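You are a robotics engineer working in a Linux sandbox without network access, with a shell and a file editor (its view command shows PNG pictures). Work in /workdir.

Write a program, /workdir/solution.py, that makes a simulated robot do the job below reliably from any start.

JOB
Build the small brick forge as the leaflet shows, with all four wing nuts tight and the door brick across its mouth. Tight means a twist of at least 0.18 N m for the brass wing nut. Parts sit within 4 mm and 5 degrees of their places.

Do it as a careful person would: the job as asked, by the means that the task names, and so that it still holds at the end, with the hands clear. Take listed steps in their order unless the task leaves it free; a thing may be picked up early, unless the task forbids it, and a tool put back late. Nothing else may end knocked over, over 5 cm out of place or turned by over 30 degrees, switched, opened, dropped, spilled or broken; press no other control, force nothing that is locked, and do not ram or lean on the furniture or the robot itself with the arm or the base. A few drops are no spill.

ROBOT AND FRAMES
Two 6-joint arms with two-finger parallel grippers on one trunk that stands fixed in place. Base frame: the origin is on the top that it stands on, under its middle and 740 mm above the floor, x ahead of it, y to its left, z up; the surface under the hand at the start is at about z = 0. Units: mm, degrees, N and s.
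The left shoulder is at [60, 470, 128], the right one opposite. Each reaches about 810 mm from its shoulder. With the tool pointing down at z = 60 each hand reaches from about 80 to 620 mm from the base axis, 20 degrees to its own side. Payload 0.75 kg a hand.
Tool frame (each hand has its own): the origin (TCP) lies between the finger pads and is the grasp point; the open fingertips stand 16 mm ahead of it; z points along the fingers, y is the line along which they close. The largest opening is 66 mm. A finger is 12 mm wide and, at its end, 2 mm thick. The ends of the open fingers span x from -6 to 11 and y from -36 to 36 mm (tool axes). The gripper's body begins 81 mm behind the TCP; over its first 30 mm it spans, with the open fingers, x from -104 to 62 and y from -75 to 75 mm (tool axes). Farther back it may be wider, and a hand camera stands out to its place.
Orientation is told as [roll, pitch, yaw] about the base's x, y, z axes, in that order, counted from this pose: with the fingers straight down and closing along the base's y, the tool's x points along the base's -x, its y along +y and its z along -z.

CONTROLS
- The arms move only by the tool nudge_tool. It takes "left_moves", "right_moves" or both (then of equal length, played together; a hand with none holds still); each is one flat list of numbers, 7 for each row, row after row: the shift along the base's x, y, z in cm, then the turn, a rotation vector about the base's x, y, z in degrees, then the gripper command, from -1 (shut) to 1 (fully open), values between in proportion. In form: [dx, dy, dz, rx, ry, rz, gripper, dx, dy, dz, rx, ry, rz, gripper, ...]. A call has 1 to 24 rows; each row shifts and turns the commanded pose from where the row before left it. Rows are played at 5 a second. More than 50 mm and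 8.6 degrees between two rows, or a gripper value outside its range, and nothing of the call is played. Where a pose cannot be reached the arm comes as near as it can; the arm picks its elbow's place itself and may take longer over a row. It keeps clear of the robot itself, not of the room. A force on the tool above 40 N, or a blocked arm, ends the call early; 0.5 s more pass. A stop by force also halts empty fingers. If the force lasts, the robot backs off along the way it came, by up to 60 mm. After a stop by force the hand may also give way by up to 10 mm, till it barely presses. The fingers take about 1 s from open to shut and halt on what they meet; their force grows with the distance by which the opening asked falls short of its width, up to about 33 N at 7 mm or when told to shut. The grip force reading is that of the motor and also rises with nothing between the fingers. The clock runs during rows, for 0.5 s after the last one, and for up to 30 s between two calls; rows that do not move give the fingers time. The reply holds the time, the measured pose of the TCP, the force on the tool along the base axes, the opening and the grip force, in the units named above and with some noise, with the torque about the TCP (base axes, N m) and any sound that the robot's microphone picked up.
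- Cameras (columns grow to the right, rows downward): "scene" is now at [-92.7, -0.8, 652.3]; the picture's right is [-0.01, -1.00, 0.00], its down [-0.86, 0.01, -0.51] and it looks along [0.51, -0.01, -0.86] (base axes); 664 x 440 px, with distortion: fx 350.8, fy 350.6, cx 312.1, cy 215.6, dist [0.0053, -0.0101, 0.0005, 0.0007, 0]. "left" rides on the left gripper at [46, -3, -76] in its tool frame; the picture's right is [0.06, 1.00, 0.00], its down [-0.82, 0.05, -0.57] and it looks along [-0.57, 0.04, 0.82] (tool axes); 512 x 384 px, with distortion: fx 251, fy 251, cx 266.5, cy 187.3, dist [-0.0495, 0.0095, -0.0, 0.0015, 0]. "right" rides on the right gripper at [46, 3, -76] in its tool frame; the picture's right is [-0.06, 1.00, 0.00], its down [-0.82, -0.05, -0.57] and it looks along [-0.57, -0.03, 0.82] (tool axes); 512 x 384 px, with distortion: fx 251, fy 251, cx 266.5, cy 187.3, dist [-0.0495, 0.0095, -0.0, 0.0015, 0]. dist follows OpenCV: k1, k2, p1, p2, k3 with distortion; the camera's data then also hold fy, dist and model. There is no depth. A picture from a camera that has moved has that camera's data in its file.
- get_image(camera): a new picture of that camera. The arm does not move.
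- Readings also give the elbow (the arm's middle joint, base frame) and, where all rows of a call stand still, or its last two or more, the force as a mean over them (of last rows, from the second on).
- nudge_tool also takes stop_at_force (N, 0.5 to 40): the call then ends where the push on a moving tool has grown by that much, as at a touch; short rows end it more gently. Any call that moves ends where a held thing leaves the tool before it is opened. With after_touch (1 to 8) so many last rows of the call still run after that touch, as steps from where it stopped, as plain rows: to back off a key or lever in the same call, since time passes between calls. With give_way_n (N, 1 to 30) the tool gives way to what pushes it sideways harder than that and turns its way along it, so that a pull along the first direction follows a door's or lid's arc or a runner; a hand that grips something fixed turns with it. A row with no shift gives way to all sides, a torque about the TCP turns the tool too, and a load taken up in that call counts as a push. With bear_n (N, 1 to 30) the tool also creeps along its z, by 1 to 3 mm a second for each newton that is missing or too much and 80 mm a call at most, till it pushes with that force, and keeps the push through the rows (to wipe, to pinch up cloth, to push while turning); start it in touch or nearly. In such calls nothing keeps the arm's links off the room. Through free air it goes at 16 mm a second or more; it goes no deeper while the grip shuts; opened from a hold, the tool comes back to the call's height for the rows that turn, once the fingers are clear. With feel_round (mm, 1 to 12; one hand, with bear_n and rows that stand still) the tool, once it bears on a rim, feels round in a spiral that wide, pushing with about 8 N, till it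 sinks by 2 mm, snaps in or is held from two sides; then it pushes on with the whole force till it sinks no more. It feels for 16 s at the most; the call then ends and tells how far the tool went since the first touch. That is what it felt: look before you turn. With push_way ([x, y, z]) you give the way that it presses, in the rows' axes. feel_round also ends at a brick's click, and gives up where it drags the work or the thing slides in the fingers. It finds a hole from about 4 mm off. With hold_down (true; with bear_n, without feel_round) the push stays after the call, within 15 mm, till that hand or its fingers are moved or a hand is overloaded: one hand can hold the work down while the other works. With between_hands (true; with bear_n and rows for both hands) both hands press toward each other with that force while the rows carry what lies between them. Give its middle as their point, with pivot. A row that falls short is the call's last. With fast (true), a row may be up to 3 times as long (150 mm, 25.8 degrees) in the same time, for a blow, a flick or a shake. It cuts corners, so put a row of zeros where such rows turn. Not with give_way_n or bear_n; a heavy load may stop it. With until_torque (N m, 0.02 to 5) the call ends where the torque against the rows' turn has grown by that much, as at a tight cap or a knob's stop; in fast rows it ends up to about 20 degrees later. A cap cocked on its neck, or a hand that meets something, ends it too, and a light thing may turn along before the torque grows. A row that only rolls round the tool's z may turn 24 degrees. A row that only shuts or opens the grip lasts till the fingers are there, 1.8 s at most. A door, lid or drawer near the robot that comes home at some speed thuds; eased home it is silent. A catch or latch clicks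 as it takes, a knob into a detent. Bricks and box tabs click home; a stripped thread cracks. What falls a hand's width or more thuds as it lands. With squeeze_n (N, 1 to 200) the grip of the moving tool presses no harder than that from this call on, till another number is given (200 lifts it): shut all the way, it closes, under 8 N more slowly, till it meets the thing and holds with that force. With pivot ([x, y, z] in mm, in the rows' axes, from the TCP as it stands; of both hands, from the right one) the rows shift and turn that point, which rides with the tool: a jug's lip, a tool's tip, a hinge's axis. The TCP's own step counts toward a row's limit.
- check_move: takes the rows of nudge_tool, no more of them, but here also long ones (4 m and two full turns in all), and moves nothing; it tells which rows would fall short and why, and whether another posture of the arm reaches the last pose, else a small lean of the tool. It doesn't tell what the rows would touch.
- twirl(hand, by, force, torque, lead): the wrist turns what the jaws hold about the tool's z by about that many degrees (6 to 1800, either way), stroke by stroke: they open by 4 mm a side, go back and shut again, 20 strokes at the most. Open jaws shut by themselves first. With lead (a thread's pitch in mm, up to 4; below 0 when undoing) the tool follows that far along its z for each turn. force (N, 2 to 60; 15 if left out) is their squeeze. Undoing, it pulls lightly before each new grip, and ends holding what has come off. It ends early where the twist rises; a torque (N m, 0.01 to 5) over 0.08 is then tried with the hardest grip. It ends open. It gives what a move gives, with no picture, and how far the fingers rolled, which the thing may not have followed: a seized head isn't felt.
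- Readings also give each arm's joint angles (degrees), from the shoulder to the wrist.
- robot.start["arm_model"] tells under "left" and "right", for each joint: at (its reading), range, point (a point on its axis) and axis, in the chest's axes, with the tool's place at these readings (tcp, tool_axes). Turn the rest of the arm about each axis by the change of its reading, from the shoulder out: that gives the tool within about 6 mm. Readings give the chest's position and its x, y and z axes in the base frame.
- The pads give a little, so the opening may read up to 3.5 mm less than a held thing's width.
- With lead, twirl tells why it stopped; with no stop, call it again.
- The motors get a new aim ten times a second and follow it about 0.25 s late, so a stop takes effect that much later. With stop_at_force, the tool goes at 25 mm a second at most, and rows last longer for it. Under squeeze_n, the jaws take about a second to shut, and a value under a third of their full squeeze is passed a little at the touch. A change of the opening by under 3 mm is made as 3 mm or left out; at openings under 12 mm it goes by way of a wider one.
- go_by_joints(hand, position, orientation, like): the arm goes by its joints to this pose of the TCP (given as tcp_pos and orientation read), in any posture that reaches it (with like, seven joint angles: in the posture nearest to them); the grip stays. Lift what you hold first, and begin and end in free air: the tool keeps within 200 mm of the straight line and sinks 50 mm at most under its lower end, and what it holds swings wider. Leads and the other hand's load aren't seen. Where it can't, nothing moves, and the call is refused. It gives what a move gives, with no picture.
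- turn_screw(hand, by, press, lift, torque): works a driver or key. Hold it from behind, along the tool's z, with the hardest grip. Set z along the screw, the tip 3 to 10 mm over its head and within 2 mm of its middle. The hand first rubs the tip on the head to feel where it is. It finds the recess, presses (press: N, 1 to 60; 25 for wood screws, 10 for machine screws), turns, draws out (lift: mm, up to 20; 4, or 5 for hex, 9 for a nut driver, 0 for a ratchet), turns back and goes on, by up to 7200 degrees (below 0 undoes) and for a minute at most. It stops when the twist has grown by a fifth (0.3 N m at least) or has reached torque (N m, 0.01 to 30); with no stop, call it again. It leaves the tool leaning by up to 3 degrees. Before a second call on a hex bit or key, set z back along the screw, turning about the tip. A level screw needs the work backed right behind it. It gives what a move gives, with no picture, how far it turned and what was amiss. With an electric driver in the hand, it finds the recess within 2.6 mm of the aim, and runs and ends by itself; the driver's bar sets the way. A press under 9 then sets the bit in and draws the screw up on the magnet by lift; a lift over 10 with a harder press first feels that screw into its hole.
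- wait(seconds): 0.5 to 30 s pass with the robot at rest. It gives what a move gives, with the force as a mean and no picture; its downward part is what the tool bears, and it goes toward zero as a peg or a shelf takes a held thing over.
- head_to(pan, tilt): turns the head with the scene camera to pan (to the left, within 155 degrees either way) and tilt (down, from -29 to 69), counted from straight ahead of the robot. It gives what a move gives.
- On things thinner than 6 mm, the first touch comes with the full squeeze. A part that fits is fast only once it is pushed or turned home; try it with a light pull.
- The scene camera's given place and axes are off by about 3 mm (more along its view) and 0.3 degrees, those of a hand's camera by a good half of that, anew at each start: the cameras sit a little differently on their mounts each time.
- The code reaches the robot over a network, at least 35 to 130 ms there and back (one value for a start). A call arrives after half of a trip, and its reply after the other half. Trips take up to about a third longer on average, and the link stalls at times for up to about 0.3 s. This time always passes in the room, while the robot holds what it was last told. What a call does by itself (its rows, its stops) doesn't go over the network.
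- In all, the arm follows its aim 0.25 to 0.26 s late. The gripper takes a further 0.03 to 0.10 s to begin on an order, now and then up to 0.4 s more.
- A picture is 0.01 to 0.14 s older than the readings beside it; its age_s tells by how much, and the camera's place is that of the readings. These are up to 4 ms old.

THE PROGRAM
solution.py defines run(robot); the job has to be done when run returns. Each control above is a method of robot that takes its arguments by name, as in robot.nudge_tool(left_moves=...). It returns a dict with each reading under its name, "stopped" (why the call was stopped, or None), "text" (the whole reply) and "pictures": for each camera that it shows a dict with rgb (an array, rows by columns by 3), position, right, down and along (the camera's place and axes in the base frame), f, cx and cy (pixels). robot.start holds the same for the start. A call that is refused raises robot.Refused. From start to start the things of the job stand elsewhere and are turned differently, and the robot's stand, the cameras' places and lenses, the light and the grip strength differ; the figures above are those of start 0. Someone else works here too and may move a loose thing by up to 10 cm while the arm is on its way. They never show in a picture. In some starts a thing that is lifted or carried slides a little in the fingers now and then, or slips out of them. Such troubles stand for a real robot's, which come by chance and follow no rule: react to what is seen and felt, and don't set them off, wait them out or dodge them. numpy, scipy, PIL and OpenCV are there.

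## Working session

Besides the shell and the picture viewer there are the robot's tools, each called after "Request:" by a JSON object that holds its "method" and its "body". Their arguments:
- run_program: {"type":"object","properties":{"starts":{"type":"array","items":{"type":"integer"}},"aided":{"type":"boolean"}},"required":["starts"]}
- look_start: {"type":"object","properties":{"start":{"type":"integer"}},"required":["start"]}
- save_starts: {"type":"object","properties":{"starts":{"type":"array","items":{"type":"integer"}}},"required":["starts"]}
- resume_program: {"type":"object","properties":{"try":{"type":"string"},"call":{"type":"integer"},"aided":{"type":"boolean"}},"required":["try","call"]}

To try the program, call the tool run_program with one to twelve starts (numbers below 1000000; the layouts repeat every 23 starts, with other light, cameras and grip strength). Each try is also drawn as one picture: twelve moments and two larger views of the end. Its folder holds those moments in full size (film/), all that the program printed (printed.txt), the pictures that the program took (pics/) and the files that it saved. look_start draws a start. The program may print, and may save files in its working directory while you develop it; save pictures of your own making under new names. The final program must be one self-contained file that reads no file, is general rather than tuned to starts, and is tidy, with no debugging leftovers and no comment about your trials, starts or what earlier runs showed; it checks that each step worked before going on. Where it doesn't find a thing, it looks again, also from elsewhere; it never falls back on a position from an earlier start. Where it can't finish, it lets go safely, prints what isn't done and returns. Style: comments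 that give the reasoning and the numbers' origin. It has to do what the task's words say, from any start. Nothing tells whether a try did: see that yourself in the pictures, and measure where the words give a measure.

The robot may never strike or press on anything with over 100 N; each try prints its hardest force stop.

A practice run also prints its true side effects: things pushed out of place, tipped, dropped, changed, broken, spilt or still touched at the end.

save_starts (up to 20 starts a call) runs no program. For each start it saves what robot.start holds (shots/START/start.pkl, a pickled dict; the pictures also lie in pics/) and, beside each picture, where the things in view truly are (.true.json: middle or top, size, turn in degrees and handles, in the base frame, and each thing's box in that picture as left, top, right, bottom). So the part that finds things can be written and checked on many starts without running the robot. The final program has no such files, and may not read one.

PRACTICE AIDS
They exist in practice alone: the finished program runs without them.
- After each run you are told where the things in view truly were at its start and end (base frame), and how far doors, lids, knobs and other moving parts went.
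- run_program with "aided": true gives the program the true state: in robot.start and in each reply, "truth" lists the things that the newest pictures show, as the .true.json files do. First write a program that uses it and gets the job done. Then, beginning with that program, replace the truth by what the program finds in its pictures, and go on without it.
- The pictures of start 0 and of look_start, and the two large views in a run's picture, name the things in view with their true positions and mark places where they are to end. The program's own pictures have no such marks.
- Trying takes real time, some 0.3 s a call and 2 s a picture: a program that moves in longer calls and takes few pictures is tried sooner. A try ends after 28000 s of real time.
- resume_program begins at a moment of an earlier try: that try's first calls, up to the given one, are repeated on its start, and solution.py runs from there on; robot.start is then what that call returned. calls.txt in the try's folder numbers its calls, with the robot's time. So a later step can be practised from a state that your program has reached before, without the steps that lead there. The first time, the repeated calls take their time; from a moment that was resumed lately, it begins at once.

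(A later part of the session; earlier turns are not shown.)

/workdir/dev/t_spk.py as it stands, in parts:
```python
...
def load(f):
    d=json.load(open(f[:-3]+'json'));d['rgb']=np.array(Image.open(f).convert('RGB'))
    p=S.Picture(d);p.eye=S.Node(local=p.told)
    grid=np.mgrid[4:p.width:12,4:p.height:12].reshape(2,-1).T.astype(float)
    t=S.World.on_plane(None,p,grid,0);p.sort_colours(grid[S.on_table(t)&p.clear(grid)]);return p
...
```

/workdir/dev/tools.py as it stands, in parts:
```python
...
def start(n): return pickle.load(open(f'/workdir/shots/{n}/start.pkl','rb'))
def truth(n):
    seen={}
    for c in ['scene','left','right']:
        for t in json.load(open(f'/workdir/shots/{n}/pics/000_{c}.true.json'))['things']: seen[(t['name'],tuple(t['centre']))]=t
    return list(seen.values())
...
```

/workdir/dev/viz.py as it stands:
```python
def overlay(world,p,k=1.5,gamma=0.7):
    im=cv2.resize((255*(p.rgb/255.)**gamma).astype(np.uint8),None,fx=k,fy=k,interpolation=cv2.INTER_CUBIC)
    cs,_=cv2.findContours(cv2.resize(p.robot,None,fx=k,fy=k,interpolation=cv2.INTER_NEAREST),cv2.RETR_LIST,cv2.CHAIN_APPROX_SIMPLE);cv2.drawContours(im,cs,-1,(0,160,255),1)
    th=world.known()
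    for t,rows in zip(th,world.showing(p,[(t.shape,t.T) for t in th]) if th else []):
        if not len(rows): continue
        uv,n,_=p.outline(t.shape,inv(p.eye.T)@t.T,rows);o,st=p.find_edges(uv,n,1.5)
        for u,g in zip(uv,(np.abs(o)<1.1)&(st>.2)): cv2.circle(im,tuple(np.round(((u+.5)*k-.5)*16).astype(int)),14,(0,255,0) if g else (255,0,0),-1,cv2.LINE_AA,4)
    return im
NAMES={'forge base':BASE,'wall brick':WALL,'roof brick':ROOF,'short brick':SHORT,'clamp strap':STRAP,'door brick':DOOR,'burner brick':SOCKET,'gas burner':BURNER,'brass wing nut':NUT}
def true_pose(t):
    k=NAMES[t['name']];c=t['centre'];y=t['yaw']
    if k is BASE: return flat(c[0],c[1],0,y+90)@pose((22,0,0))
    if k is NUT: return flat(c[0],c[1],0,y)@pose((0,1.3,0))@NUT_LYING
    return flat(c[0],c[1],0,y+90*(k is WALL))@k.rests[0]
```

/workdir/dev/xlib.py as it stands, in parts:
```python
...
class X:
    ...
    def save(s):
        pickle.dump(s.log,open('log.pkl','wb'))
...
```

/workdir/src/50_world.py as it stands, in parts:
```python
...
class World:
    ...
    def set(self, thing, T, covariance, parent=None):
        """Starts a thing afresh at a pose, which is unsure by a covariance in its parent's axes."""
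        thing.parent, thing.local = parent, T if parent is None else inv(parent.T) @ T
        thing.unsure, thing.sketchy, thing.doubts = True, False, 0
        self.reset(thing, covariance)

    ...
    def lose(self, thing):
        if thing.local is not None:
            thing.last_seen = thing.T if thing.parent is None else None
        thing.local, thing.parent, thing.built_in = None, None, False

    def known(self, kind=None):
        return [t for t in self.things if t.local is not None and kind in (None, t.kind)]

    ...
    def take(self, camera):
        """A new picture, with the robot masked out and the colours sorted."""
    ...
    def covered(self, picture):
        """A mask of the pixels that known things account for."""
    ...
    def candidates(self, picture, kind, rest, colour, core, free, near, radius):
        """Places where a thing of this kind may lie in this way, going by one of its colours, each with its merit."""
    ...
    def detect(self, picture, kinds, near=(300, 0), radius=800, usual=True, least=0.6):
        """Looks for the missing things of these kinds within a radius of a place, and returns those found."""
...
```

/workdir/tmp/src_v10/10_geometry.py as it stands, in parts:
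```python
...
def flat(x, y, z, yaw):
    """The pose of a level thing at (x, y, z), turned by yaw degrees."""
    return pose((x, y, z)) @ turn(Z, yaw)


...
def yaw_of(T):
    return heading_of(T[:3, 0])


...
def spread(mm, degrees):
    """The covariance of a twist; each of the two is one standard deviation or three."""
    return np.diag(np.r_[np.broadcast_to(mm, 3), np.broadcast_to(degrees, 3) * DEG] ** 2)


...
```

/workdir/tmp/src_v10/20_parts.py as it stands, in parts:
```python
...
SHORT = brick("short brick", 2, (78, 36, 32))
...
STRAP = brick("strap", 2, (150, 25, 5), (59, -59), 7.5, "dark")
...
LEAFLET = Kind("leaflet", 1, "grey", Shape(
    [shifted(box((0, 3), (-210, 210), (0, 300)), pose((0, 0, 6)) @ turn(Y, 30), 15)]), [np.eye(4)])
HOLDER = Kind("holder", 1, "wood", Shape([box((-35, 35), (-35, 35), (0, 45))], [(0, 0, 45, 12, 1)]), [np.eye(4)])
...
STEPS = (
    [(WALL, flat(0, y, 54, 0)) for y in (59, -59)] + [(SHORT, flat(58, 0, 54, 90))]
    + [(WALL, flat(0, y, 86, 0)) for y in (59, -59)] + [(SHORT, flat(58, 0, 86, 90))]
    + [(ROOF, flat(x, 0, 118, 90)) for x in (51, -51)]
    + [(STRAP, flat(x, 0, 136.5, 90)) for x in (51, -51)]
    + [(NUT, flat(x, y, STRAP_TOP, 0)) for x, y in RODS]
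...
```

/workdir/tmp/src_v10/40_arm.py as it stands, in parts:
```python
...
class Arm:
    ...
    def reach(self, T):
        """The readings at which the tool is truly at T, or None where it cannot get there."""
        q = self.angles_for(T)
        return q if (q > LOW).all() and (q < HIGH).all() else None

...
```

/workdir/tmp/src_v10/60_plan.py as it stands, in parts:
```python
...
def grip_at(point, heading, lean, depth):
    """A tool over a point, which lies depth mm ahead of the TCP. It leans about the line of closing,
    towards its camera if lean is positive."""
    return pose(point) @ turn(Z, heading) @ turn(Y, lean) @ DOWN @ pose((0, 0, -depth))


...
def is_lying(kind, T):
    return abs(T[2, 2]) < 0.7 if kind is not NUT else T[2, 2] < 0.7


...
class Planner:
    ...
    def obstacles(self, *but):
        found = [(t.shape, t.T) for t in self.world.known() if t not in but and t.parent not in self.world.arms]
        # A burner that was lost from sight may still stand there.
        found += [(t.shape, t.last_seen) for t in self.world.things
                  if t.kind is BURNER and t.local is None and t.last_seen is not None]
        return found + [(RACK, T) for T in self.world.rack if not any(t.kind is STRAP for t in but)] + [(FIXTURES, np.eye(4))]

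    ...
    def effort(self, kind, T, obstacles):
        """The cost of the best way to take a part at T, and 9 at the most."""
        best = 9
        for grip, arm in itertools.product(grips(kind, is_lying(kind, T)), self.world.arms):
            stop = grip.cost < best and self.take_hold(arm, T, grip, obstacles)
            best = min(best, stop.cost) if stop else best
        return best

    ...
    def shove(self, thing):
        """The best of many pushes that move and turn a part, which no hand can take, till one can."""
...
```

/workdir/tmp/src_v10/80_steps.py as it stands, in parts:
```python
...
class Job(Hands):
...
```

View /workdir/runs/041_start215/film.png

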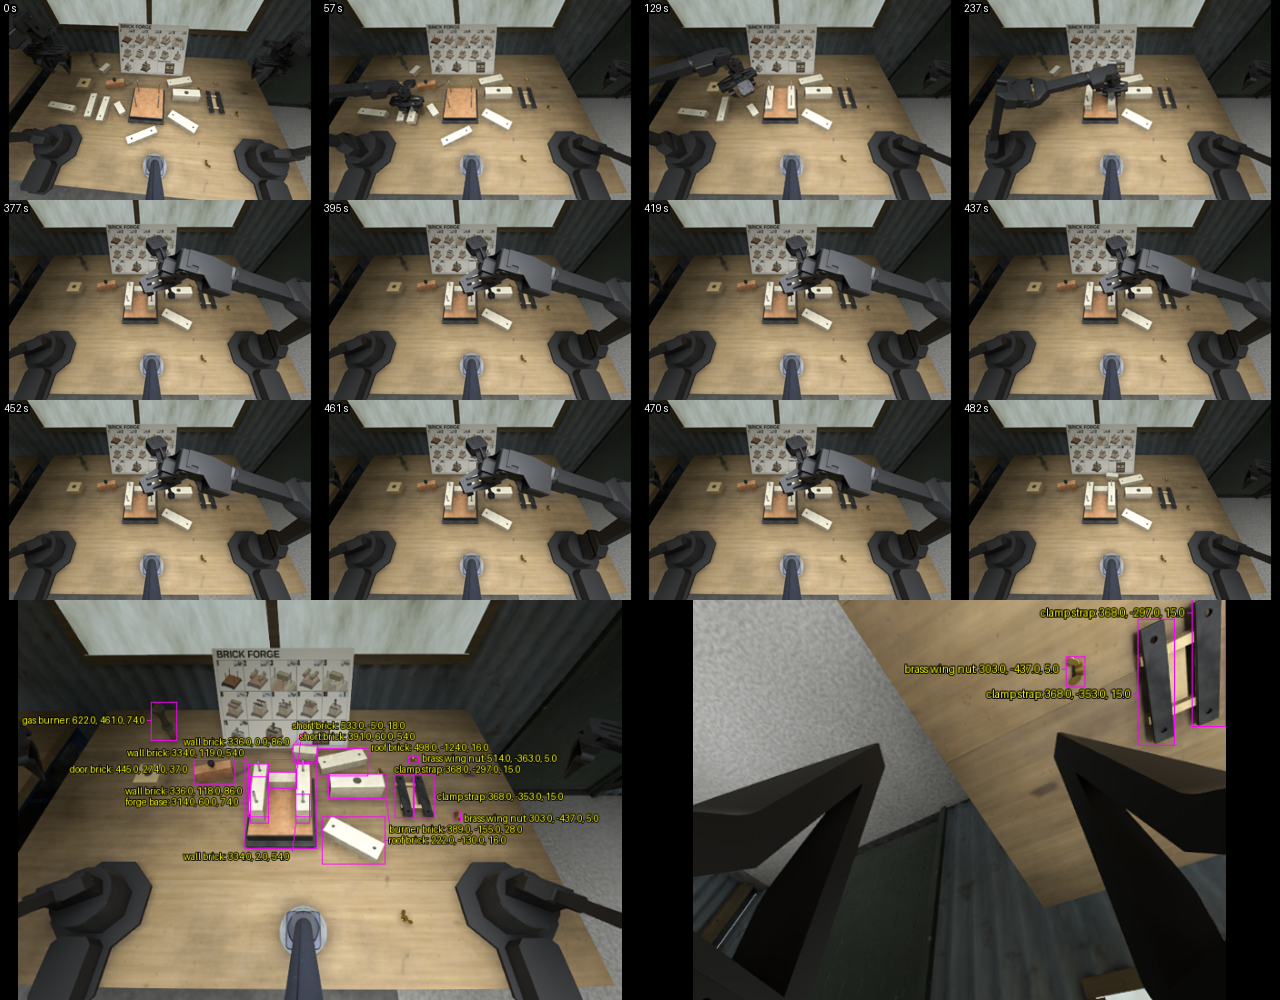

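```bash
cd /workdir; cp solution.py tmp/solution_v11.py; rm -rf tmp/src_v11; cp -r src tmp/src_v11; ls runs/041_start215/pics | grep png | sort -n | tail -75 | tr '\n' ' '; sed -n 90,465p src/60_plan.py
```

```text
058_left.png 060_scene.png 063_left.png 069_left.png 072_left.png 074_left.png 085_left.png 086_scene.png 090_left.png 099_left.png 103_left.png 105_left.png 111_left.png 116_left.png 117_scene.png 120_left.png 126_left.png 129_left.png 131_left.png 147_left.png 148_scene.png 150_left.png 158_left.png 162_left.png 164_left.png 175_left.png 176_scene.png 178_left.png 189_left.png 192_left.png 197_scene.png 200_left.png 209_left.png 215_scene.png 217_left.png 219_scene.png 222_left.png 227_right.png 228_scene.png 231_scene.png 234_scene.png 237_scene.png 240_scene.png 243_scene.png 246_scene.png 249_scene.png 252_scene.png 255_scene.png 258_scene.png 261_scene.png 264_scene.png 267_scene.png 270_scene.png 273_scene.png 276_scene.png 279_scene.png 282_scene.png 285_scene.png 288_scene.png 291_scene.png 294_scene.png 297_scene.png 300_scene.png 303_scene.png 306_scene.png 309_scene.png 312_scene.png 315_scene.png 318_scene.png 321_scene.png 324_scene.png 327_scene.png 330_scene.png 333_scene.png 336_scene.png 
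def forge_goal(kind, T):
    """The goal for a part whose place is T, with what stands in its way: rods, neighbours or the lip."""
    foot = T[2, 3] + kind.shape.low[2]
    top = {SHORT: foot + 32, SOCKET: 134, BURNER: 158, DOOR: 46}.get(kind, ROD_TOP)
    return Goal(T, top - foot, True)


class Planner:
    def __init__(self, world):
        self.world = world
        self.mishaps = []  # (arm, pose of its tool) where something went wrong

    def obstacles(self, *but):
        found = [(t.shape, t.T) for t in self.world.known() if t not in but and t.parent not in self.world.arms]
        # A burner that was lost from sight may still stand there.
        found += [(t.shape, t.last_seen) for t in self.world.things
                  if t.kind is BURNER and t.local is None and t.last_seen is not None]
        return found + [(RACK, T) for T in self.world.rack if not any(t.kind is STRAP for t in but)] + [(FIXTURES, np.eye(4))]

    def room(self, arm, q, opening, obstacles, enough, load=None, table=True):
        """The least distance of the hand, the forearm and a load (shape, pose in the hand) from the obstacles."""
        T = arm.tool_at(q)
        hand = gripper(round(opening))
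        bodies = [(hand, T)] + ([(load[0], T @ load[1])] if load else [])
        room = enough
        for shape, at in bodies:
            heights = move(at, shape.corners)[:, 2]
            if not table and heights.min() > -0.1:  # the fingertips may just reach it
                heights = heights[shape.corners[:, 2] < -70] - 3
            room = min(room, heights.min())
            for other in obstacles:
                room = min(room, clearance(shape, at, *other, enough))
        balls = arm.balls(q)[3:]
        room = min(room, balls[:, 2].min() - 45)
        for shape, at in obstacles:
            if norm(balls - move(at, shape.middle), axis=1).min() < shape.radius + 45 + enough:
                room = min(room, shape.distance(move(inv(at), balls)).min() - 45)
        return room

    def within(self, arm, T):
        """A quick test of whether the wrist can be near this pose at all."""
        return norm(T[:3, 3] - HAND * T[:3, 2] - arm.shoulder) < 612

    def strain(self, *postures):
        """A cost for working near the end of a joint's range, where there is little room to correct."""
        return max(np.clip(1 - np.minimum(q - LOW, HIGH - q) / [10, 8, 16, 20, 14, 15], 0, 1).sum() for q in postures) * 2

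    def risk(self, arm, tool):
        """A cost for each time that something went wrong with the hand at about this pose, and for
        coming near the robot itself, which stops its hands up to 28 mm short of its body."""
        crowding = max(0, 28 - clearance(gripper(40), tool, FIXTURES, np.eye(4), 28))
        return crowding / 3 + 2 * sum(other is arm and max(gap(tool, T)) < 15 for other, T in self.mishaps)

    def take_hold(self, arm, T, grip, obstacles):
        """The stop at which an arm can take a part at T with this grip, or None."""
        tool = T @ grip.tool
        postures = self.within(arm, raised(tool, 20)) and [arm.reach(raised(tool, h)) for h in (0, HOVER - 15)]
        if not postures or any(q is None for q in postures):
            return None
        for penalty, extra in ((0, 20), (0.3, 12), (1.0, 7)):
            opening = min(OPEN, grip.spread + extra)
            if self.room(arm, postures[0], opening, obstacles, 8, table=False) > (5 if extra > 7 else 1.5):
                way = arm.angles_for(raised(tool, 17)), postures[1]
                on_the_way = min(self.room(arm, q, opening, obstacles, 8) for q in way)
                if on_the_way > (3 if extra > 7 else 1.2):
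                    cost = grip.cost + penalty + 6 * (on_the_way <= 3)
                    return Stop(arm, grip, tool, opening, 0, cost + self.strain(*postures) + self.risk(arm, tool))
        return None

    def set_in(self, arm, kind, goal, grip, obstacles, margin=2.4):
        """The stop at which an arm with this grip can let go of a part at a goal, or None."""
        tool = goal.T @ grip.tool
        entry = self.entry(kind, goal, tool)
        postures = self.within(arm, entry) and [arm.reach(tool), arm.reach(entry)]
        if postures and kind is NUT and goal.final:
            if tool[2, 2] > -0.75:  # a hand that leans by over 40 degrees sweeps too wide as it turns the nut
                return None
            postures.append(arm.reach(about(goal.T, -FIRST_TURN - 5 * margin) @ raised(tool, goal.gate)))
        if not postures or any(q is None for q in postures):
            return None
        opening = min(OPEN, grip.spread + (7 if kind is DOOR else 9))
        if kind is DOOR and margin < 2:  # at a pinch the opening fingers may brush the roof, which is clamped by then
            margin -= 1.2
        # Where the hand would meet the rods, or its fingertips what lies under a strap, it lets go a little early.
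        most = {WALL: 15, SHORT: 15, STRAP: 9}.get(kind, 0) if goal.final else 13
        for drop in (0, *range(3, most + 1, 2)):
            q = arm.reach(raised(tool, drop))
            if q is not None and self.room(arm, q, opening, obstacles, 8, table=False) > margin + (0 if goal.final else 3.6):
                way = [arm.angles_for(raised(tool, h)) for h in np.linspace(drop, entry[2, 3] - tool[2, 3], 4)[1:]]
                if min(self.room(arm, q, opening, obstacles, 8) for q in way) > margin:
                    cost = drop / (10 if kind in (WALL, STRAP) else 3 if goal.final else 1)
                    return Stop(arm, grip, tool, opening, drop, cost + self.strain(*postures) + self.risk(arm, tool))
        return None

    def entry(self, kind, goal, tool):
        """Where the way in begins: over everything that the part has to pass."""
        if kind is DOOR and goal.final:
            return pose(-18 * self.world.base.T[:3, 0]) @ raised(tool, 30)
        return raised(tool, goal.gate + (12 if kind in (NUT, SHORT) else 32 if kind is SOCKET and goal.final else 18))

    def turned(self, kind, goal):
        """The goal in each turn of the part that comes to the same."""
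        if not goal.final:
            return [goal]
        angles = range(0, 360, 15) if kind in (NUT, BURNER) else (0, 180)
        return [goal._replace(T=goal.T @ turn(Z, angle)) for angle in angles]

    def picks(self, T, obstacles, choices, most=None):
        stops = (self.take_hold(arm, T, grip, obstacles) for arm, grip in choices)
        return sorted(itertools.islice(filter(None, stops), most), key=lambda stop: stop.cost)

    def holds(self, thing, obstacles, most):
        """The better ways to take a part where it lies."""
        choices = [(arm, grip) for grip in grips(thing.kind, is_lying(thing.kind, thing.T)) for arm in self.world.arms]
        return self.picks(thing.T, obstacles, choices, most)

    def effort(self, kind, T, obstacles):
        """The cost of the best way to take a part at T, and 9 at the most."""
        best = 9
        for grip, arm in itertools.product(grips(kind, is_lying(kind, T)), self.world.arms):
            stop = grip.cost < best and self.take_hold(arm, T, grip, obstacles)
            best = min(best, stop.cost) if stop else best
        return best

    def is_awkward(self, thing, *without):
        return not thing.sketchy and self.effort(thing.kind, thing.T, self.obstacles(thing, *without)) > 7

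    def aside(self, thing, reserved):
        """A way to put a part elsewhere on the table, clear of some reserved (shape, pose)."""
        obstacles = self.obstacles(thing)
        return self.relay(thing, self.holds(thing, obstacles, 30), [], obstacles + reserved)

    def endings(self, kind, goal, obstacles, margin=2.4):
        """The better ways to hold a part as it goes to its goal, each as (stop, turn of the goal)."""
        found, tried = [], {}
        for grip, arm in itertools.product(grips(kind, False), self.world.arms):
            if found and grip.cost > 2.5 + min(stop.cost + stop.grip.cost for stop, _ in found):
                break
            stops = []
            for end in self.turned(kind, goal):
                key = arm, tuple(np.round(end.T @ grip.tool, 2).ravel())  # other grips and turns give the same pose
                if key not in tried:
                    tried[key] = self.set_in(arm, kind, end, grip, obstacles, margin)
                if tried[key]:
                    stops.append((tried[key]._replace(grip=grip), end))
            found += sorted(stops, key=lambda pair: pair[0].cost)[:1]
        return found

    def route(self, thing, goal):
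        """The first pick and place of the cheapest way to bring a part to its goal: (cost, pick, goal, place)."""
        kind, obstacles = thing.kind, self.obstacles(thing)
        endings = self.endings(kind, goal, obstacles) or self.endings(kind, goal, obstacles, 1.2)
        onward = [(stop.arm, stop.grip, stop.cost) for stop, _ in endings]
        if thing.parent in self.world.arms:
            pick = self.as_held(thing.parent)
            direct = [(place.cost, pick, end, place) for end in self.turned(kind, goal)
                      for place in [self.set_in(pick.arm, kind, end, pick.grip, obstacles, 0.6)] if place]
            if direct and not is_askew(pick.arm) and thing.failures % 3 != 2:  # a grip that has failed twice is changed
                return min(direct, key=lambda way: way[0])
            return self.relay(thing, [pick], onward, obstacles)
        if not endings:
            return None
        to_be_righted = is_lying(kind, thing.T) and kind.righted is not None
        direct = [(pick.cost + place.cost, pick, end, place) for place, end in ([] if to_be_righted else endings)
                  for pick in self.picks(thing.T, obstacles, [(place.arm, place.grip)])]
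        best = min(direct, key=lambda way: way[0], default=None)
        if best and best[0] < 3 + min(grip.cost + cost for _, grip, cost in onward):
            return best
        relay = self.relay(thing, self.holds(thing, obstacles, 30), onward, obstacles)
        return min(filter(None, (best, relay)), key=lambda way: way[0], default=None)

    def touch_up(self, thing, goal):
        """A way, like that of route, to shift a part that sits just beside its place without taking it out."""
        end = min(self.turned(thing.kind, goal), key=lambda end: gap(end.T, thing.T)[1])._replace(gate=0)
        if thing.kind not in UNGUIDED or thing.parent is not self.world.base or max(gap(end.T, thing.T)) > 15:
            return None
        obstacles = self.obstacles(thing)
        ways = [(pick.cost + place.cost + place.drop, pick, end, place) for pick in self.holds(thing, obstacles, 30)
                for place in [self.set_in(pick.arm, thing.kind, end, pick.grip, obstacles, 1.2)] if place]
        return min(ways, key=lambda way: way[0], default=None)

    def as_held(self, arm):
        return Stop(arm, arm.grip._replace(tool=inv(arm.load.local)), arm.T, 0, 0, 0)

    def relay(self, thing, picks, onward, obstacles):
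        """A way to stand a part on the table for another grip. One that lies is taken with the hand leaning
        one way and let go with the opposite lean; where there is no room for that, it is first laid down elsewhere."""
        def from_above(T, grip):
            return T is not None and (T @ grip.tool)[2, 2] < (-0.25 if kind is DOOR else -0.4)
        kind, arms = thing.kind, self.world.arms
        if not onward or thing.parent in arms or is_lying(kind, thing.T):
            onward = onward + [(arm, grip, 2) for arm in arms for grip in grips(kind, False)[:2]]
        ways = [(kind.upright, kind.upright, onward), (kind.righted, kind.upright, onward)]
        if kind.righted is not None:
            lying, to_go = kind.rests[kind is not NUT], 3.5 + min(grip.cost + cost for _, grip, cost in onward)
            ways.append((raised(lying, 1), lying, [(arm, grip, to_go) for arm in arms for grip in grips(kind, True)
                                                   if from_above(kind.righted, grip) and any(arm is pick.arm for pick in picks)]))
        best = None
        for let_go, rest, later in ways:
            ready = [pick for pick in picks if from_above(let_go, pick.grip)]
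            if ready and (best is None or best[1].cost > ready[0].cost + 2):
                way = self.by_way_of_table(kind, thing.T, ready, let_go, rest, later, obstacles)
                best = min(filter(None, (best, way)), key=lambda way: way[0], default=None)
        return best

    def fork(self, nut):
        """The arm and the tool's axes for screwing a nut down, leaning no more than the reach calls for."""
        rod, ways = np.r_[nut.T[:2, 3], ROD_TOP], []
        obstacles = self.obstacles(nut, *(thing for thing in self.world.forge() if thing.kind is not NUT))
        for arm, lean, aside in itertools.product(self.world.arms, range(0, 28, 2), (0, 30, -30)):
            T = grip_at(rod, heading_of(rod - arm.shoulder) + aside, -lean, 16)
            q = np.r_[arm.angles_for(T)[:5], 0]
            if (q > LOW).all() and (q < HIGH).all():
                cost = lean / 10 + abs(aside) / 60 + np.clip((44 - q[2]) / 12, 0, 3)
                ways.append((cost + self.strain(q) + self.risk(arm, pose(rod)), arm, q))
        for _, arm, q in sorted(ways, key=lambda way: way[0]):
            if all(self.room(arm, np.r_[q[:5], roll], PAST_WINGS, obstacles, 12) > 10 for roll in range(-160, 121, 20)):
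                return arm, arm.tool_at(q)[:3, :3]
        raise Trouble("no hand has room to turn the wing nut")

    def shove(self, thing):
        """The best of many pushes that move and turn a part, which no hand can take, till one can."""
        kind, random, obstacles = thing.kind, self.world.random, self.obstacles(thing)
        shape, hand = kind.shape, gripper(0)
        skin = move(thing.T, shape.skin)
        middle = move(thing.T, kind.core.mean(0))
        before = [min(12, clearance(shape, thing.T, *other, 12) - 0.5) for other in obstacles]
        found = []
        for _ in range(8000):
            arm, way = self.world.arms[random.integers(2)], rot(Z * random.uniform(-math.pi, math.pi))[:, 0]
            across, length = np.cross(Z, way), random.uniform(20, 60 if kind is NUT else 90)
            target = middle + across * random.uniform(-0.8, 0.8) * ((skin - middle) @ across).max()
            line = target - np.outer(np.arange(shape.radius, 0, -1), way)
            inside = shape.distance(move(inv(thing.T), line))
            first = (inside < 1).argmax()
            if inside[first] >= 1 or (kind is not NUT and inside[first - 1] - inside[first] < 0.85):
                continue  # it would miss, or slide along a face that it meets at over 30 degrees
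            touch = line[first]
            lean = random.uniform(-45, 45)
            tool = grip_at(touch, random.uniform(0, 360), lean, 16)
            tool = raised(tool, max(1.5, middle[2] - 6) - move(tool, hand.corners)[:, 2].min())
            if not self.within(arm, raised(tool, 30)):
                continue
            # The leaning fingers overhang their tips, and touch that much sooner.
            back = next((b for b in range(8, 40, 4) if clearance(hand, pose(-b * way) @ tool, shape, thing.T, 6) > 5), None)
            # A part that slides on the table turns as if its friction acted at 0.55 of its radius.
            arm_of_push = (touch - middle) * [1, 1, 0]
            angle = np.cross(arm_of_push, way)[2] * length / ((0.55 * shape.radius) ** 2 + arm_of_push @ arm_of_push) / DEG
            if back is None or abs(angle) > 50:
                continue
            tool, stroke = pose(-back * way) @ tool, way * (length + 6)
            postures = [arm.reach(pose(stroke * s + Z * h) @ tool) for s, h in ((0, 0), (0.5, 0), (1, 0), (0, 40), (1, 40))]
            if any(q is None for q in postures) or any(self.room(arm, q, 0, obstacles, 8, table=False) < 5 for q in postures):
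                continue
            stages = [pose(way * length * s) @ about(pose(touch), angle * s) @ thing.T for s in (0.3, 0.6, 1)]
            if any(clearance(shape, T, *other, 12) < least for T in stages for other, least in zip(obstacles, before)):
                continue
            outcomes = [about(stages[-1], miss) @ stages[-1] for miss in np.array([-1, 0, 1]) * (30 if kind is NUT else 12)]
            cost = sum(self.effort(kind, T, obstacles) for T in outcomes) / 3
            # Where one push is not enough, it should lead to where the arms work well: 190 to 535 mm from a shoulder.
            out = min(norm(stages[-1][:2, 3] - a.shoulder[:2]) for a in self.world.arms)
            cost += max(0, (out - 535) / 25, (190 - out) / 15)
            cost += length / 100 + back / 10 + self.strain(*postures) + self.risk(arm, tool)
            found.append((cost, Shove(arm, tool, stroke, stages[-1])))
            if len(found) == 50:
                break
        return min(found, key=lambda pair: pair[0])[1] if found else None

    def spots(self):
        """Poses on the table in random order."""
        for _ in range(6000):
            x, y, yaw = self.world.random.uniform((70, -420, -180), (560, 420, 180))
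            if self.world.random.random() < 0.6:  # both arms reach only the strip along the middle
                y /= 2
            yield flat(x, y, 0, yaw)

    def by_way_of_table(self, kind, T, picks, let_go, rest, onward, obstacles):
        """A spot on the table where one of these picks can put the part, for one of the onward grips to take it."""
        onward = sorted(onward, key=lambda choice: choice[1].cost + choice[2])
        best, tested = None, 0
        for spot in self.spots():
            there, goal = spot @ rest, Goal(spot @ let_go, 8, False)
            givers = [pick for pick in picks if self.within(pick.arm, raised(goal.T @ pick.grip.tool, 45))]
            takers = givers and [choice for choice in onward if self.within(choice[0], raised(there @ choice[1].tool, 50))]
            if not takers:
                continue
            cost = 2 + norm(spot[:2, 3] - T[:2, 3]) / 500
            if best and cost + givers[0].cost + takers[0][1].cost + takers[0][2] > best[0] - 0.1:
                continue
            room = min(clearance(kind.shape, there, *other, 40) for other in obstacles)
            if room < (22 if kind is NUT else 10):
                continue
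            cost += (40 - room) / 30
            give = next(((pick, stop) for pick in givers[:8]
                         for stop in [self.set_in(pick.arm, kind, goal, pick.grip, obstacles)] if stop), None)
            take = give and next((stop.cost + more for arm, grip, more in takers[:10]
                                  for stop in [self.take_hold(arm, there, grip, obstacles)] if stop), None)
            if take is not None and (best is None or cost + give[0].cost + give[1].cost + take < best[0]):
                best = cost + give[0].cost + give[1].cost + take, give[0], goal, give[1]
            tested += 1
            if tested > (60 if best else 400):
                break
        return best

    def path(self, arm, goal, opening):
        """Joint angles that lead from where the arm is to a goal. The door hangs by a ball and
        swings round in the fingers when it is tipped by some 35 degrees, so it is kept level where it can be."""
        way = arm.load and arm.load.kind is DOOR and self.find_path(arm, goal, opening, True)
        way = way or self.find_path(arm, goal, opening, False)
        if not way:
            raise Trouble(f"no clear path for the {arm.side} arm")
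        return way

    def find_path(self, arm, goal, opening, level):
        """A path that stays 22 mm clear of everything but at its two ends, or None."""
        obstacles = self.obstacles()
        for other in self.world.arms:
            if other is not arm:
                obstacles.append((gripper(OPEN), other.T))
        load = arm.load and (arm.load.shape, arm.load.local)
        ends = [(arm.tool_at(q)[:3, 3], min(22, self.room(arm, q, opening, obstacles, 22, load)) - 1.5) for q in (arm.q, goal)]

        def upward(q):
            return chain(q)[0][2, :3]

        def stages(a, b):
            count = math.ceil((np.abs(b - a) * DEG * [550, 550, 400, 220, 220, 120]).sum() / 22) + 1
            if not level:
                return np.linspace(a, b, count)
            ups = np.linspace(upward(a), upward(b), count)
            return np.array([arm.levelled(q, up) for q, up in zip(np.linspace(a, b, count), ups)])

        def free(a, b, most=22):
            postures = stages(a, b)
            if np.abs(np.diff(postures, axis=0)).max(initial=0) > 20:  # a joint would have to go the other way round
                return False
            for i in sorted(range(len(postures)), key=lambda i: abs(i / len(postures) - 0.5) * 7 % 1):
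                here = arm.tool_at(postures[i])[:3, 3]
                need = min([most] + [room + 0.25 * max(0, norm(here - end) - 25) for end, room in ends])
                if self.room(arm, postures[i], opening, obstacles, 22, load) < need - 0.01:
                    return False
            return True

        def through(way):
            return [q for a, b in zip(way, way[1:]) for q in (stages(a, b)[::-4][::-1] if level else [b])]

        def over(q, height):
            """Straight up from q; where the arm is too short for that, the wrist draws in as it rises."""
            T = raised(arm.tool_at(q), height)
            inward = unit((arm.shoulder - T[:3, 3]) * [1, 1, 0])
            tries = (arm.reach(twisted(T, np.r_[inward * pull, np.cross(Z, inward) * lean * DEG]))
                     for lean, pull in ((0, 0), (5, 0), (10, 0), (16, 0), (22, 10), (25, 40), (25, 90)))
            up = next((up for up in tries if up is not None and up[2] > min(BENT, q[2] + 2)), q)
            return arm.levelled(up, upward(q)) if level else up

        if free(arm.q, goal):
            return through([arm.q, goal])
        starts, finishes = [[arm.q]], [[goal]]
        for height in (30, 60, 95, 135, 180):
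            for ways, (_, room) in zip((starts, finishes), ends):
                up = over(ways[0][0], height)
                if free(ways[-1][-1], up, min(room, 10)):
                    ways.append(ways[-1] + [up])
            for a, b in itertools.product(starts[-2:], finishes[-2:]):
                if free(a[-1], b[-1]):
                    return through(a + b[::-1])
        random = self.world.random
        for _ in range(150):
            a, b = (ways[random.integers(len(ways))] for ways in (starts, finishes))
            via = a[-1] + (b[-1] - a[-1]) * random.random() + random.normal(size=6) * [15, 12, 15, 10, 10, 30]
            via = np.clip(via - [0, 12, 0, 0, 0, 0], LOW + [6, 6, BENT - LOW[2], 6, 10, 6], HIGH - 6)
            via = arm.levelled(via, upward(goal)) if level else via
            if free(a[-1], via) and free(via, b[-1]):
                return through(a + [via] + b[::-1])
        return None
```

```bash
cd /workdir; python3 - <<'P'
from PIL import Image,ImageDraw
import json
names='200_left 209_left 215_scene 217_left 219_scene 222_left 227_right 228_scene'.split()
M=Image.new('RGB',(427*3,320*3))
for i,n in enumerate(names):
    im=Image.open(f'runs/041_start215/pics/{n}.png').convert('RGB');im.thumbnail((427,320))
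    c=json.load(open(f'runs/041_start215/pics/{n}.json'));print(n,c['position'],c['along'])
    ImageDraw.Draw(im).text((4,4),n,fill='yellow');M.paste(im,(i%3*427,i//3*320))
M.save('tmp/a.png')
P
sed -n 165,215p runs/041_start215/calls.txt | tr '\n' ';'; cat dev/t_sh.py; sed -n 1,60p dev/t_plan.py; sed -n 1,88p src/60_plan.py
```

```text
200_left [574.4, 425.3, 153.9] [-0.3945, -0.4329, -0.8105]
209_left [572.3, 423.4, 128.7] [-0.3878, -0.441, -0.8094]
215_scene [-87.9, 0.1, 657.7] [0.5743, 0.0009, -0.8186]
217_left [352.9, 312.9, 221.7] [0.1963, -0.8877, -0.4165]
219_scene [-87.9, 0.1, 657.7] [0.5743, 0.0009, -0.8186]
222_left [426.9, 68.8, 346.0] [-0.3399, 0.0839, -0.9367]
227_right [151.3, -58.6, 347.6] [0.8141, 0.3743, -0.4439]
228_scene [-87.9, 0.1, 657.7] [0.5743, 0.0009, -0.8186]
165 274.9 s nudge_tool;166 276.9 s nudge_tool;167 277.0 s get_image;168 283.4 s nudge_tool;169 284.6 s nudge_tool;170 284.7 s get_image;171 286.6 s nudge_tool;172 288.2 s nudge_tool;173 289.2 s nudge_tool;174 290.2 s nudge_tool;175 291.3 s nudge_tool;176 292.7 s nudge_tool;177 294.3 s nudge_tool;178 294.5 s get_image;179 300.9 s nudge_tool;180 303.7 s nudge_tool;181 304.8 s wait;182 306.6 s nudge_tool;183 307.7 s wait;184 307.8 s get_image;185 313.7 s nudge_tool;186 313.8 s get_image;187 318.2 s nudge_tool;188 318.3 s get_image;189 324.1 s nudge_tool;190 326.0 s nudge_tool;191 326.1 s get_image;192 331.9 s nudge_tool;193 333.8 s nudge_tool;194 338.8 s nudge_tool;195 338.9 s get_image;196 368.2 s get_image;197 370.0 s wait;198 371.1 s wait;199 371.2 s get_image;200 372.9 s wait;201 374.1 s wait;202 374.2 s get_image;203 375.9 s wait;204 377.1 s wait;205 377.2 s get_image;206 378.9 s wait;207 380.0 s wait;208 380.1 s get_image;209 381.9 s wait;210 383.1 s wait;211 383.2 s get_image;212 384.9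 s wait;213 386.1 s wait;214 386.2 s get_image;215 387.9 s wait;from ck import *
job=load('038_start199_908');w=job.world;pl=job.plan
nut=job.loose(NUT)[0];T0=nut.T.copy();rng=np.random.default_rng(1)
for seed in range(int(sys.argv[1]),int(sys.argv[2])):
    w.random=np.random.default_rng(seed);w.set_down(nut,T0,1,1);log=[];t0=time.time()
    for i in range(14):
        e=pl.effort(NUT,nut.T,pl.obstacles(nut))
        if e<=7: break
        p=pl.shove(nut)
        if not p: log.append('none');continue
        d=(p.outcome[:3,3]-nut.T[:3,3])*0.88+np.r_[rng.normal(size=2)*3,0]
        T=pose(d)@about(nut.T,twist_between(nut.T,p.outcome)[5]/DEG*0.5+rng.normal()*25)@nut.T
        while clearance(NUT.shape,T,FIXTURES,np.eye(4),5)<-2.5: T=pose(unit((T[:3,3]-w.arms[1].shoulder)*[1,1,0]))@T
        w.set_down(nut,T,1,1);log.append(tuple(T[:2,3].round().astype(int).tolist()))
    print(seed,len(log),log,round(e,1),round(time.time()-t0),flush=True)
"""Dry run of the Job's planning on true layouts: picks and places happen at once."""
from base import *
exec(open('viz.py').read())
import time,os
class R:
    Refused=KeyError
    def __init__(s,st): s.start=st
    def get_image(s,camera): return {'pictures':s.start['pictures']}
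def lean(T): return round(180-tilt_of(T))
class Dry(Job):
    def glance(s): pass
    def recover(s): raise SystemExit
    def screw_down(s,nut): s.plan.fork(nut)
    def shove(s,th,p):
        s.txt+=f' SHOVE({p.arm.side[0]}{lean(p.tool)} {th.T[:2,3].round()}/{yaw_of(th.T):.0f}->{p.outcome[:2,3].round()}/{yaw_of(p.outcome):.0f}) ';s.world.set(th,p.outcome,spread(1,1))
    def carry(s,th,way):
        cost,pick,g,pl=way;k=th.kind
        s.txt+=(f' [{k.name[:5]}]' if k is not s.kind else '')+f'{pick.arm.side[0].upper()}{lean(pick.tool)}'+(f'd{pl.drop}' if pl.drop else '')+(f'({cost:.0f})' if cost>3 else '')+('SKEW' if k is NUT and pick.grip.cost>=4 and is_lying(k,th.T) else '')
        s.world.set(th,g.T if g.final or k is not NUT else flat(*g.T[:2,3],0,yaw_of(g.T))@(NUT_LYING if is_lying(NUT,g.T) else NUT_STANDING),spread(1,1),s.world.base if g.final else None);th.built_in=g.final
for n in map(int,sys.argv[1:]):
    job=Dry(R(start(n)));w=job.world;P=job.plan;t0=time.time();rng=np.random.default_rng(n+int(os.environ.get('S',0)))
    for t in truth(n):
        k=NAMES[t['name']];th=[x for x in w.things if x.kind is k and x.local is None]
        if th: w.set(th[0],true_pose(t),spread(1,1))
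        if k is STRAP: w.rack.append(th[0].T)
    p=w.take('scene');w.detect(p,[LEAFLET,HOLDER],least=.45);w.spot_nuts(p)
    for t in w.known(NUT):
        if t.sketchy: w.set(t,flat(*t.T[:2,3],0,rng.uniform(0,360))@NUT_LYING,spread(1,1))
    for t in w.things:
        if t.local is None and t.kind not in (LEAFLET,HOLDER):
            ob=P.obstacles();w.set(t,next(s for s in (s@t.kind.rests[0] for s in P.spots()) if s[1,3]<-200 and min(clearance(t.shape,s,*o,40) for o in ob)>35),spread(1,1))
    for a in w.arms:
        s=1 if a.side=='left' else -1;a.q=a.reach(grip_at((230,s*540,260),180+25*s,0,0))
    out=[]
    for i,(kind,place) in enumerate(STEPS):
        job.txt=kind.name[:5]+':';job.kind=kind
        try: job.step(i)
        except (SystemExit,Trouble):
            th=job.loose(kind)[0];job.txt+=f'FAIL(picks {len(P.holds(th,P.obstacles(th),30))} at {th.T[:3,3].round()} {round(yaw_of(th.T))})';w.set(th,w.base.T@place,spread(1,1),w.base);th.built_in=True
        if not os.environ.get('F') or any(x in job.txt for x in ('FAIL','[')) or job.txt.count('L')+job.txt.count('R')>3: out.append(job.txt)
    print(n,round(time.time()-t0),' '.join(out),flush=True)
# ---------------------------------------------------------------------------
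# Planning: grips, chains of pick and place, and paths that keep clear of everything known.
# ---------------------------------------------------------------------------

DOWN = turn(X, 180)  # a tool that points down, its camera towards +x
RACK = Shape([box((-48, 48), (-30, 30), (-14.5, -2.5), 12)])  # about a strap that lies on it
BERTH = Shape([cone(0, 0, (0, 20), (190, 190), 20)])  # the room that is kept free for a hand to work in
HOVER = 50.0  # how far over its grip a hand stops to look
# Openings: the fingers stand either side of a nut's boss and push its wings, or pass round the wings.
FORK, PAST_WINGS = 17.0, 42.0
FIRST_TURN = 45.0  # a thread takes within 30 degrees

# tool: its pose in the part's frame; width: what the fingers close on; spread: what they must clear on the way.
Grip = collections.namedtuple("Grip", "tool width spread cost")
# tool: the pose of the hand; opening: of the fingers there; drop: how far the part is let go over its place.
Stop = collections.namedtuple("Stop", "arm grip tool opening drop cost")
# A place in the forge or on the table. gate: the height over it from which the part has to be lined up,
# or 0 for a part that is nearly there already.
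Goal = collections.namedtuple("Goal", "T gate final")
# A push with shut fingers: the hand's pose before it, the stroke, and where the part is expected to end.
Shove = collections.namedtuple("Shove", "arm tool stroke outcome")


def grip_at(point, heading, lean, depth):
    """A tool over a point, which lies depth mm ahead of the TCP. It leans about the line of closing,
    towards its camera if lean is positive."""
    return pose(point) @ turn(Z, heading) @ turn(Y, lean) @ DOWN @ pose((0, 0, -depth))


def astride(foot, R, clear=3.5):
    """A tool with the axes R whose fingers stand round the nut with this foot. Its axis goes through the
    top of the boss; the fingertips reach as low as they can and stay this clear of the strap as they turn."""
    axis = R[:, 2]
    tips = max(foot[2] + 3, STRAP_TOP + clear + 12.5 * norm(axis[:2]))
    return pose(foot + 8 * Z + axis * (tips - foot[2] - 8) / axis[2], R) @ pose(-TIPS)


def is_lying(kind, T):
    return abs(T[2, 2]) < 0.7 if kind is not NUT else T[2, 2] < 0.7


def is_askew(arm):
    """A nut that is held by its wing tips and has turned by some degrees goes on turning till it snaps out."""
    return arm.load.kind is NUT and abs(arm.load.local[1, 0]) < math.cos(6 * DEG)


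@functools.lru_cache(None)
def grips(kind, lying):
    """The ways to hold a part. Upright costs least; a lean brings the wrist nearer to the shoulder."""
    found = []
    if kind is NUT and lying:
        # By the wing tips, with the lower corner of the fingertips down on the table; a finger between the
        # wings would wedge there. Where nothing else reaches, the fingers may stand a little askew.
        leans = (0, 12, -12, 25, -25, 38, -38, 44, -44, 54, -54)
        for heading, skew_by, lean in itertools.product((90, -90), (0, 12, -12), leans):
            T = grip_at(move(NUT_LYING, (0, 0, 12)), heading + skew_by, lean, 13.5) @ pose((-2.5 * math.sin(lean * DEG), 0, 0))
            T = raised(T, 0.3 - move(T, [(6, 0, 16), (-6, 0, 16)])[:, 2].min())
            cost = abs(lean) / 40 + (heading < 0) * 0.5 + (abs(lean) > 50) + abs(skew_by) / 3
            found.append(Grip(inv(NUT_LYING) @ T, 33, 33, cost))
    elif kind is NUT:
        # The pads cover the last 11 mm of the fingers; a wing tip that rides on their rear edge tilts the nut.
        found = [Grip(grip_at((0, 0, 12), heading, lean, 12), 33, 33, abs(lean) / 8)
                 for heading in (90, -90) for lean in (0, -8, 8, -16, 16, -24, 24)]
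    elif kind is BURNER:  # by the tube between collar and bell, with the camera above so that it sees the foot
        found = [Grip(grip_at((0, 0, 79), heading, lean, 9.5), 21, 38, (lean + 60) ** 2 / 100)
                 for heading in range(0, 360, 15) for lean in (-60, -52, -68)]
    elif kind is DOOR:  # by the knob
        found = [Grip(grip_at((0, 0, 67), heading, lean, 9), 18.8, 18.8,
                      abs(lean) / 25 + (lean > 0) * 0.5 + (heading % 180 != 90) * 0.3)
                 for heading in range(0, 360, 15) for lean in (0, -20, 20, -35, 35, -50, -62, 62, 72)]
    elif lying:  # a brick on its side is taken near its upper edge, so that it can be tipped
        _, width, height = kind.shape.high - kind.shape.low
        found = [Grip(inv(kind.rests[1]) @ grip_at((0, 0, width - 8), heading, lean, 8), height, height, abs(lean) / 20)
                 for heading in (0, 180) for lean in (0, -15, 15, -30, 30)]
    else:
        _, width, height = kind.shape.high - kind.shape.low
        # A part with holes is held off its middle, so that the camera looks straight down the nearer hole.
        aside = {WALL: 14, ROOF: 20, STRAP: 18}.get(kind, 0)
        # The fingertips end this far under the top: as low as the neighbours in the forge allow.
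        sunk = {WALL: (24, 18), SHORT: (22, 15, 10), SOCKET: (19,), STRAP: (7.5, 4.6)}.get(kind, (24,))
        depth = 13 if kind is STRAP else 8
        for heading, lean, tips in itertools.product((0, 180), (0, -8, 8, -12, 12, -17, 17, -25, 25, -35, 35, -45), sunk):
            T = turn(Z, heading) @ grip_at((aside, 0, height / 2 - tips + 16 - depth), 0, lean, depth)
            if kind is STRAP:
                T = raised(T, height / 2 - tips - move(T, [(6, 0, 16), (-6, 0, 16)])[:, 2].min())
            cost = abs(lean) / (8 if kind is STRAP else 20) + (lean > 0) * 0.3 + (sunk[0] - tips) / 4
            found.append(Grip(T, width, width, cost))
    return sorted(found, key=lambda grip: grip.cost)
```

View /workdir/tmp/a.png

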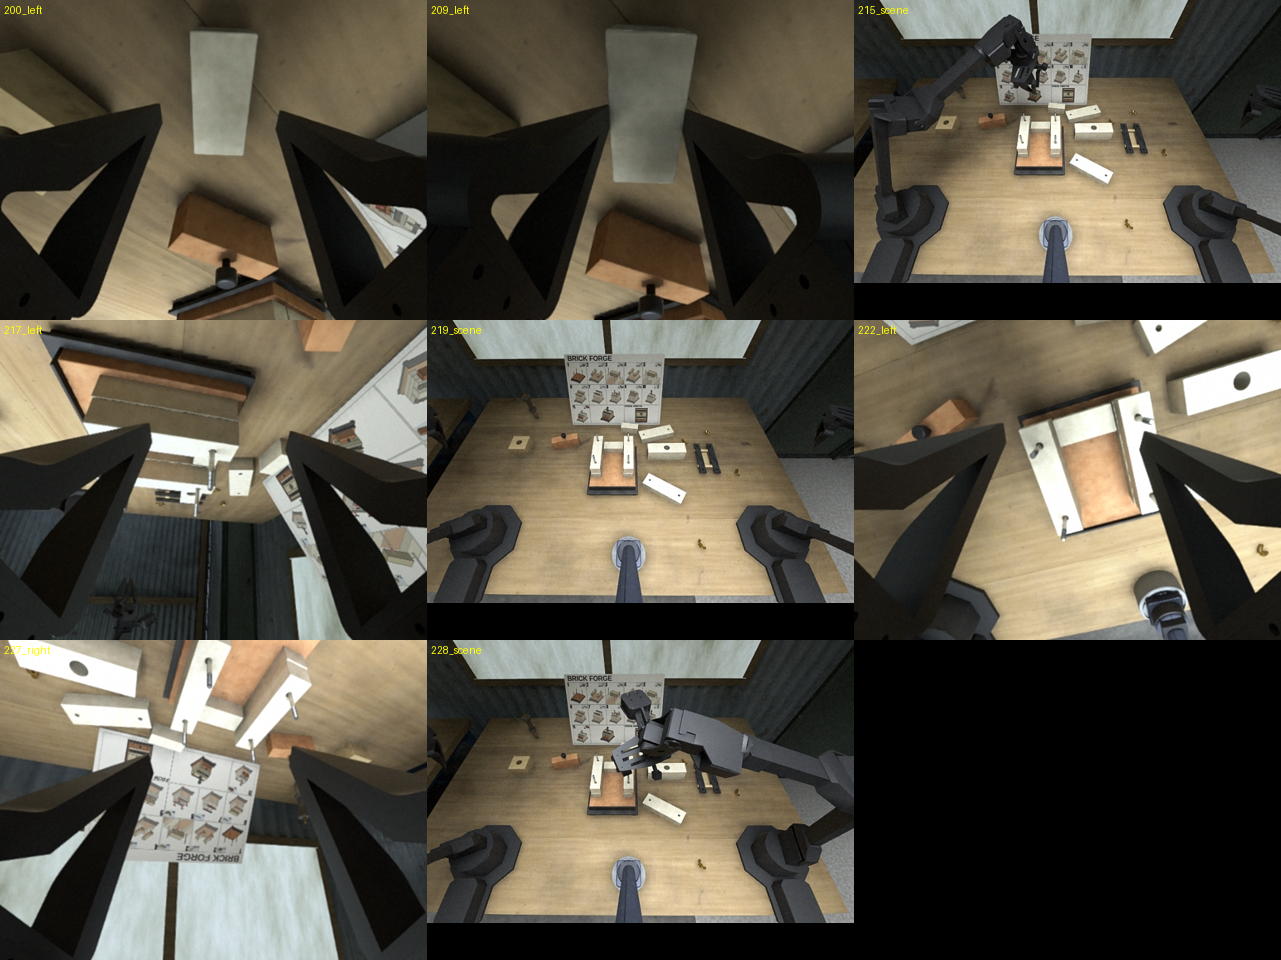

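```bash
cd /workdir; sed -n '/def find_fallen/,/def spot_nuts/p' src/50_world.py; cat dev/base.py | head -40; cat > dev/t_215.py <<'P'
from base import *
import time,json
from PIL import Image
class R:
    Refused=KeyError
    def __init__(s,st): s.start=st
    def get_image(s,camera):
        d=json.load(open(s.f+'.json'));d['rgb']=np.array(Image.open(s.f+'.png').convert('RGB'));return {'pictures':{camera:d}}
def make():
    r=R(start(8));job=Job(r);w=job.world;P=job.plan
    for t in truth(8):
        k=NAMES[t['name']];th=[x for x in w.things if x.kind is k and x.local is None]
        if th: w.set(th[0],true_pose(t),spread(1,1))
        if k is STRAP: w.rack.append(th[0].T)
    used=set()
    for k,T in STEPS[:5]:
        t=next(t for t in w.things if t.kind is k and t not in used);used.add(t);w.set(t,w.base.T@T,spread(1,1),w.base);t.built_in=True
    sh=next(t for t in w.things if t.kind is SHORT and t not in used);w.lose(sh)
    for a in w.arms:
        s=1 if a.side=='left' else -1;a.q=a.reach(grip_at((230,s*540,260),180+25*s,0,0))
    r.f='/workdir/runs/041_start215/pics/219_scene';p=w.take('scene');w.detect(p,[LEAFLET,HOLDER],least=.45)
    return job,sh,p
if __name__=='__main__':
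    job,sh,p=make();w=job.world;P=job.plan
    print('leaflet',[t.T[:3,3].round() for t in w.known(LEAFLET)])
    f=w.detect(p,[SHORT],usual=False,least=0.3);print('detect',[(t.T[:3,3].round(),yaw_of(t.T),is_lying(SHORT,t.T)) for t in f])
    print([(round(m,2),T[:3,3].round()) for rest in SHORT.rests for m,_,T in w.candidates(p,SHORT,rest,SHORT.colour,SHORT.core,(w.lose(sh) or (w.covered(p)|p.robot)==0),np.array([300,0]),800)])
    w.set(sh,flat(533,-5,0,83)@SHORT.rests[1],spread(1,1));t0=time.time()
    print('effort',P.effort(SHORT,sh.T,P.obstacles(sh)),time.time()-t0)
    s=P.shove(sh);print('shove',s and (s.arm.side,s.stroke.round(),s.outcome[:3,3].round(),yaw_of(s.outcome)),time.time()-t0)
P
cd dev; timeout 200 python3 t_215.py
```

```text
    def find_fallen(self, pictures, thing, was):
        """Looks for a part that has fallen onto the forge. Among so many edges one picture gives
        chance fits, so it has to show in several. Returns whether it was found."""
        def ranked(poses):
            return poses[np.argsort(-sum(self.score(picture, kind, poses, rows, 6) for picture in pictures))]
        kind, best = thing.kind, (0.68, None)
        rows = np.sort(self.random.permutation(len(kind.shape.points))[:450 if kind is BURNER else 90])
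        guesses = ranked(np.vstack([ranked(self.dropped(kind, was, 2500))[:40] for _ in range(24 * len(pictures))]))
        for _ in range(24):
            T = guesses[0]
            apart = np.abs(move(T, kind.shape.corners[:8]) - move_many(guesses, kind.shape.corners[:8])).max((1, 2))
            guesses = np.vstack([guesses[apart > 12], guesses[apart <= 12]])
            for mm, pixels in ((5, 10), (2, 4)):
                centre = move(T, kind.shape.middle)
                placed = [(picture, kind, T, shown) for picture in pictures
                          for shown in self.showing(picture, [(kind.shape, T)]) if len(shown) > 20]
                if len(placed) > 1:
                    T = twisted(pose(centre), self.search(placed, centre, spread(mm, 1.3 * mm), pixels, 600)) @ pose(-centre) @ T
            if len(placed) > 1 and all(t.shape.distance(move(inv(t.T) @ T, kind.core)).min() > -3.5 for t in self.known()):
                merits = [self.merit(picture, kind, T, 1 - picture.robot, False) for picture, *_ in placed]
                best = max(best, (np.mean(sorted(merits)[-2:]), T), key=lambda pair: pair[0])
        if best[1] is not None:
            T = max((best[1] @ same for same in kind.same), key=lambda T: T[2, 1] + T[2, 2])  # the way up that its grips expect
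            if any(np.abs((T[2] - rest[2]) * [40, 40, 40, 1]).max() < 4 for rest in kind.rests):  # it lies on the table
                self.set(thing, T, spread(2, 2))
            else:
                self.set(thing, T, spread(2, 2), self.base)
        return best[1] is not None

    def spot_nuts(self, picture):
import glob,sys
for f in sorted(glob.glob('/workdir/src/*.py')):
    exec(compile(open(f).read(),f,'exec'),globals())
import pickle,json
from tools import montage,start,truth
np.set_printoptions(precision=2,suppress=True,linewidth=170)
Traceback (most recent call last):
  File "/workdir/dev/t_215.py", line 24, in <module>
    job,sh,p=make();w=job.world;P=job.plan
             ~~~~^^
  File "/workdir/dev/t_215.py", line 12, in make
    k=NAMES[t['name']];th=[x for x in w.things if x.kind is k and x.local is None]
      ^^^^^
NameError: name 'NAMES' is not defined
```

```bash
cd /workdir/dev; sed -i "1a exec(open('viz.py').read())" t_215.py; timeout 200 python3 t_215.py
```

```text
leaflet [array([571.,  49.,   0.])]
detect [(array([538.,  -7.,  18.]), 83.15256181155605, np.True_)]
[(np.float64(0.92), array([542.,  -6.,  16.])), (np.float64(0.86), array([540.,  -9.,  16.])), (np.float64(-0.0), array([ 536., -689.,   16.])), (0.0, array([556., -35.,  16.])), (np.float64(0.25), array([ 568., -678.,   16.])), (np.float64(0.2), array([ 584., -678.,   16.])), (np.float64(0.46), array([ -50., -662.,   16.])), (np.float64(0.66), array([540.,  -7.,  18.])), (np.float64(0.8), array([538.,  -8.,  18.])), (np.float64(0.32), array([ 567., -678.,   18.])), (np.float64(0.01), array([523.,  13.,  18.])), (np.float64(0.07), array([ 537., -690.,   18.])), (np.float64(0.32), array([ 553., -665.,   18.])), (np.float64(0.45), array([ -14., -659.,   18.]))]
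effort 2.984220911144222 0.030208587646484375
shove ('left', array([ -3., -39.,   0.]), array([537., -36.,  18.]), 92.74498986392346) 2.938890218734741
```

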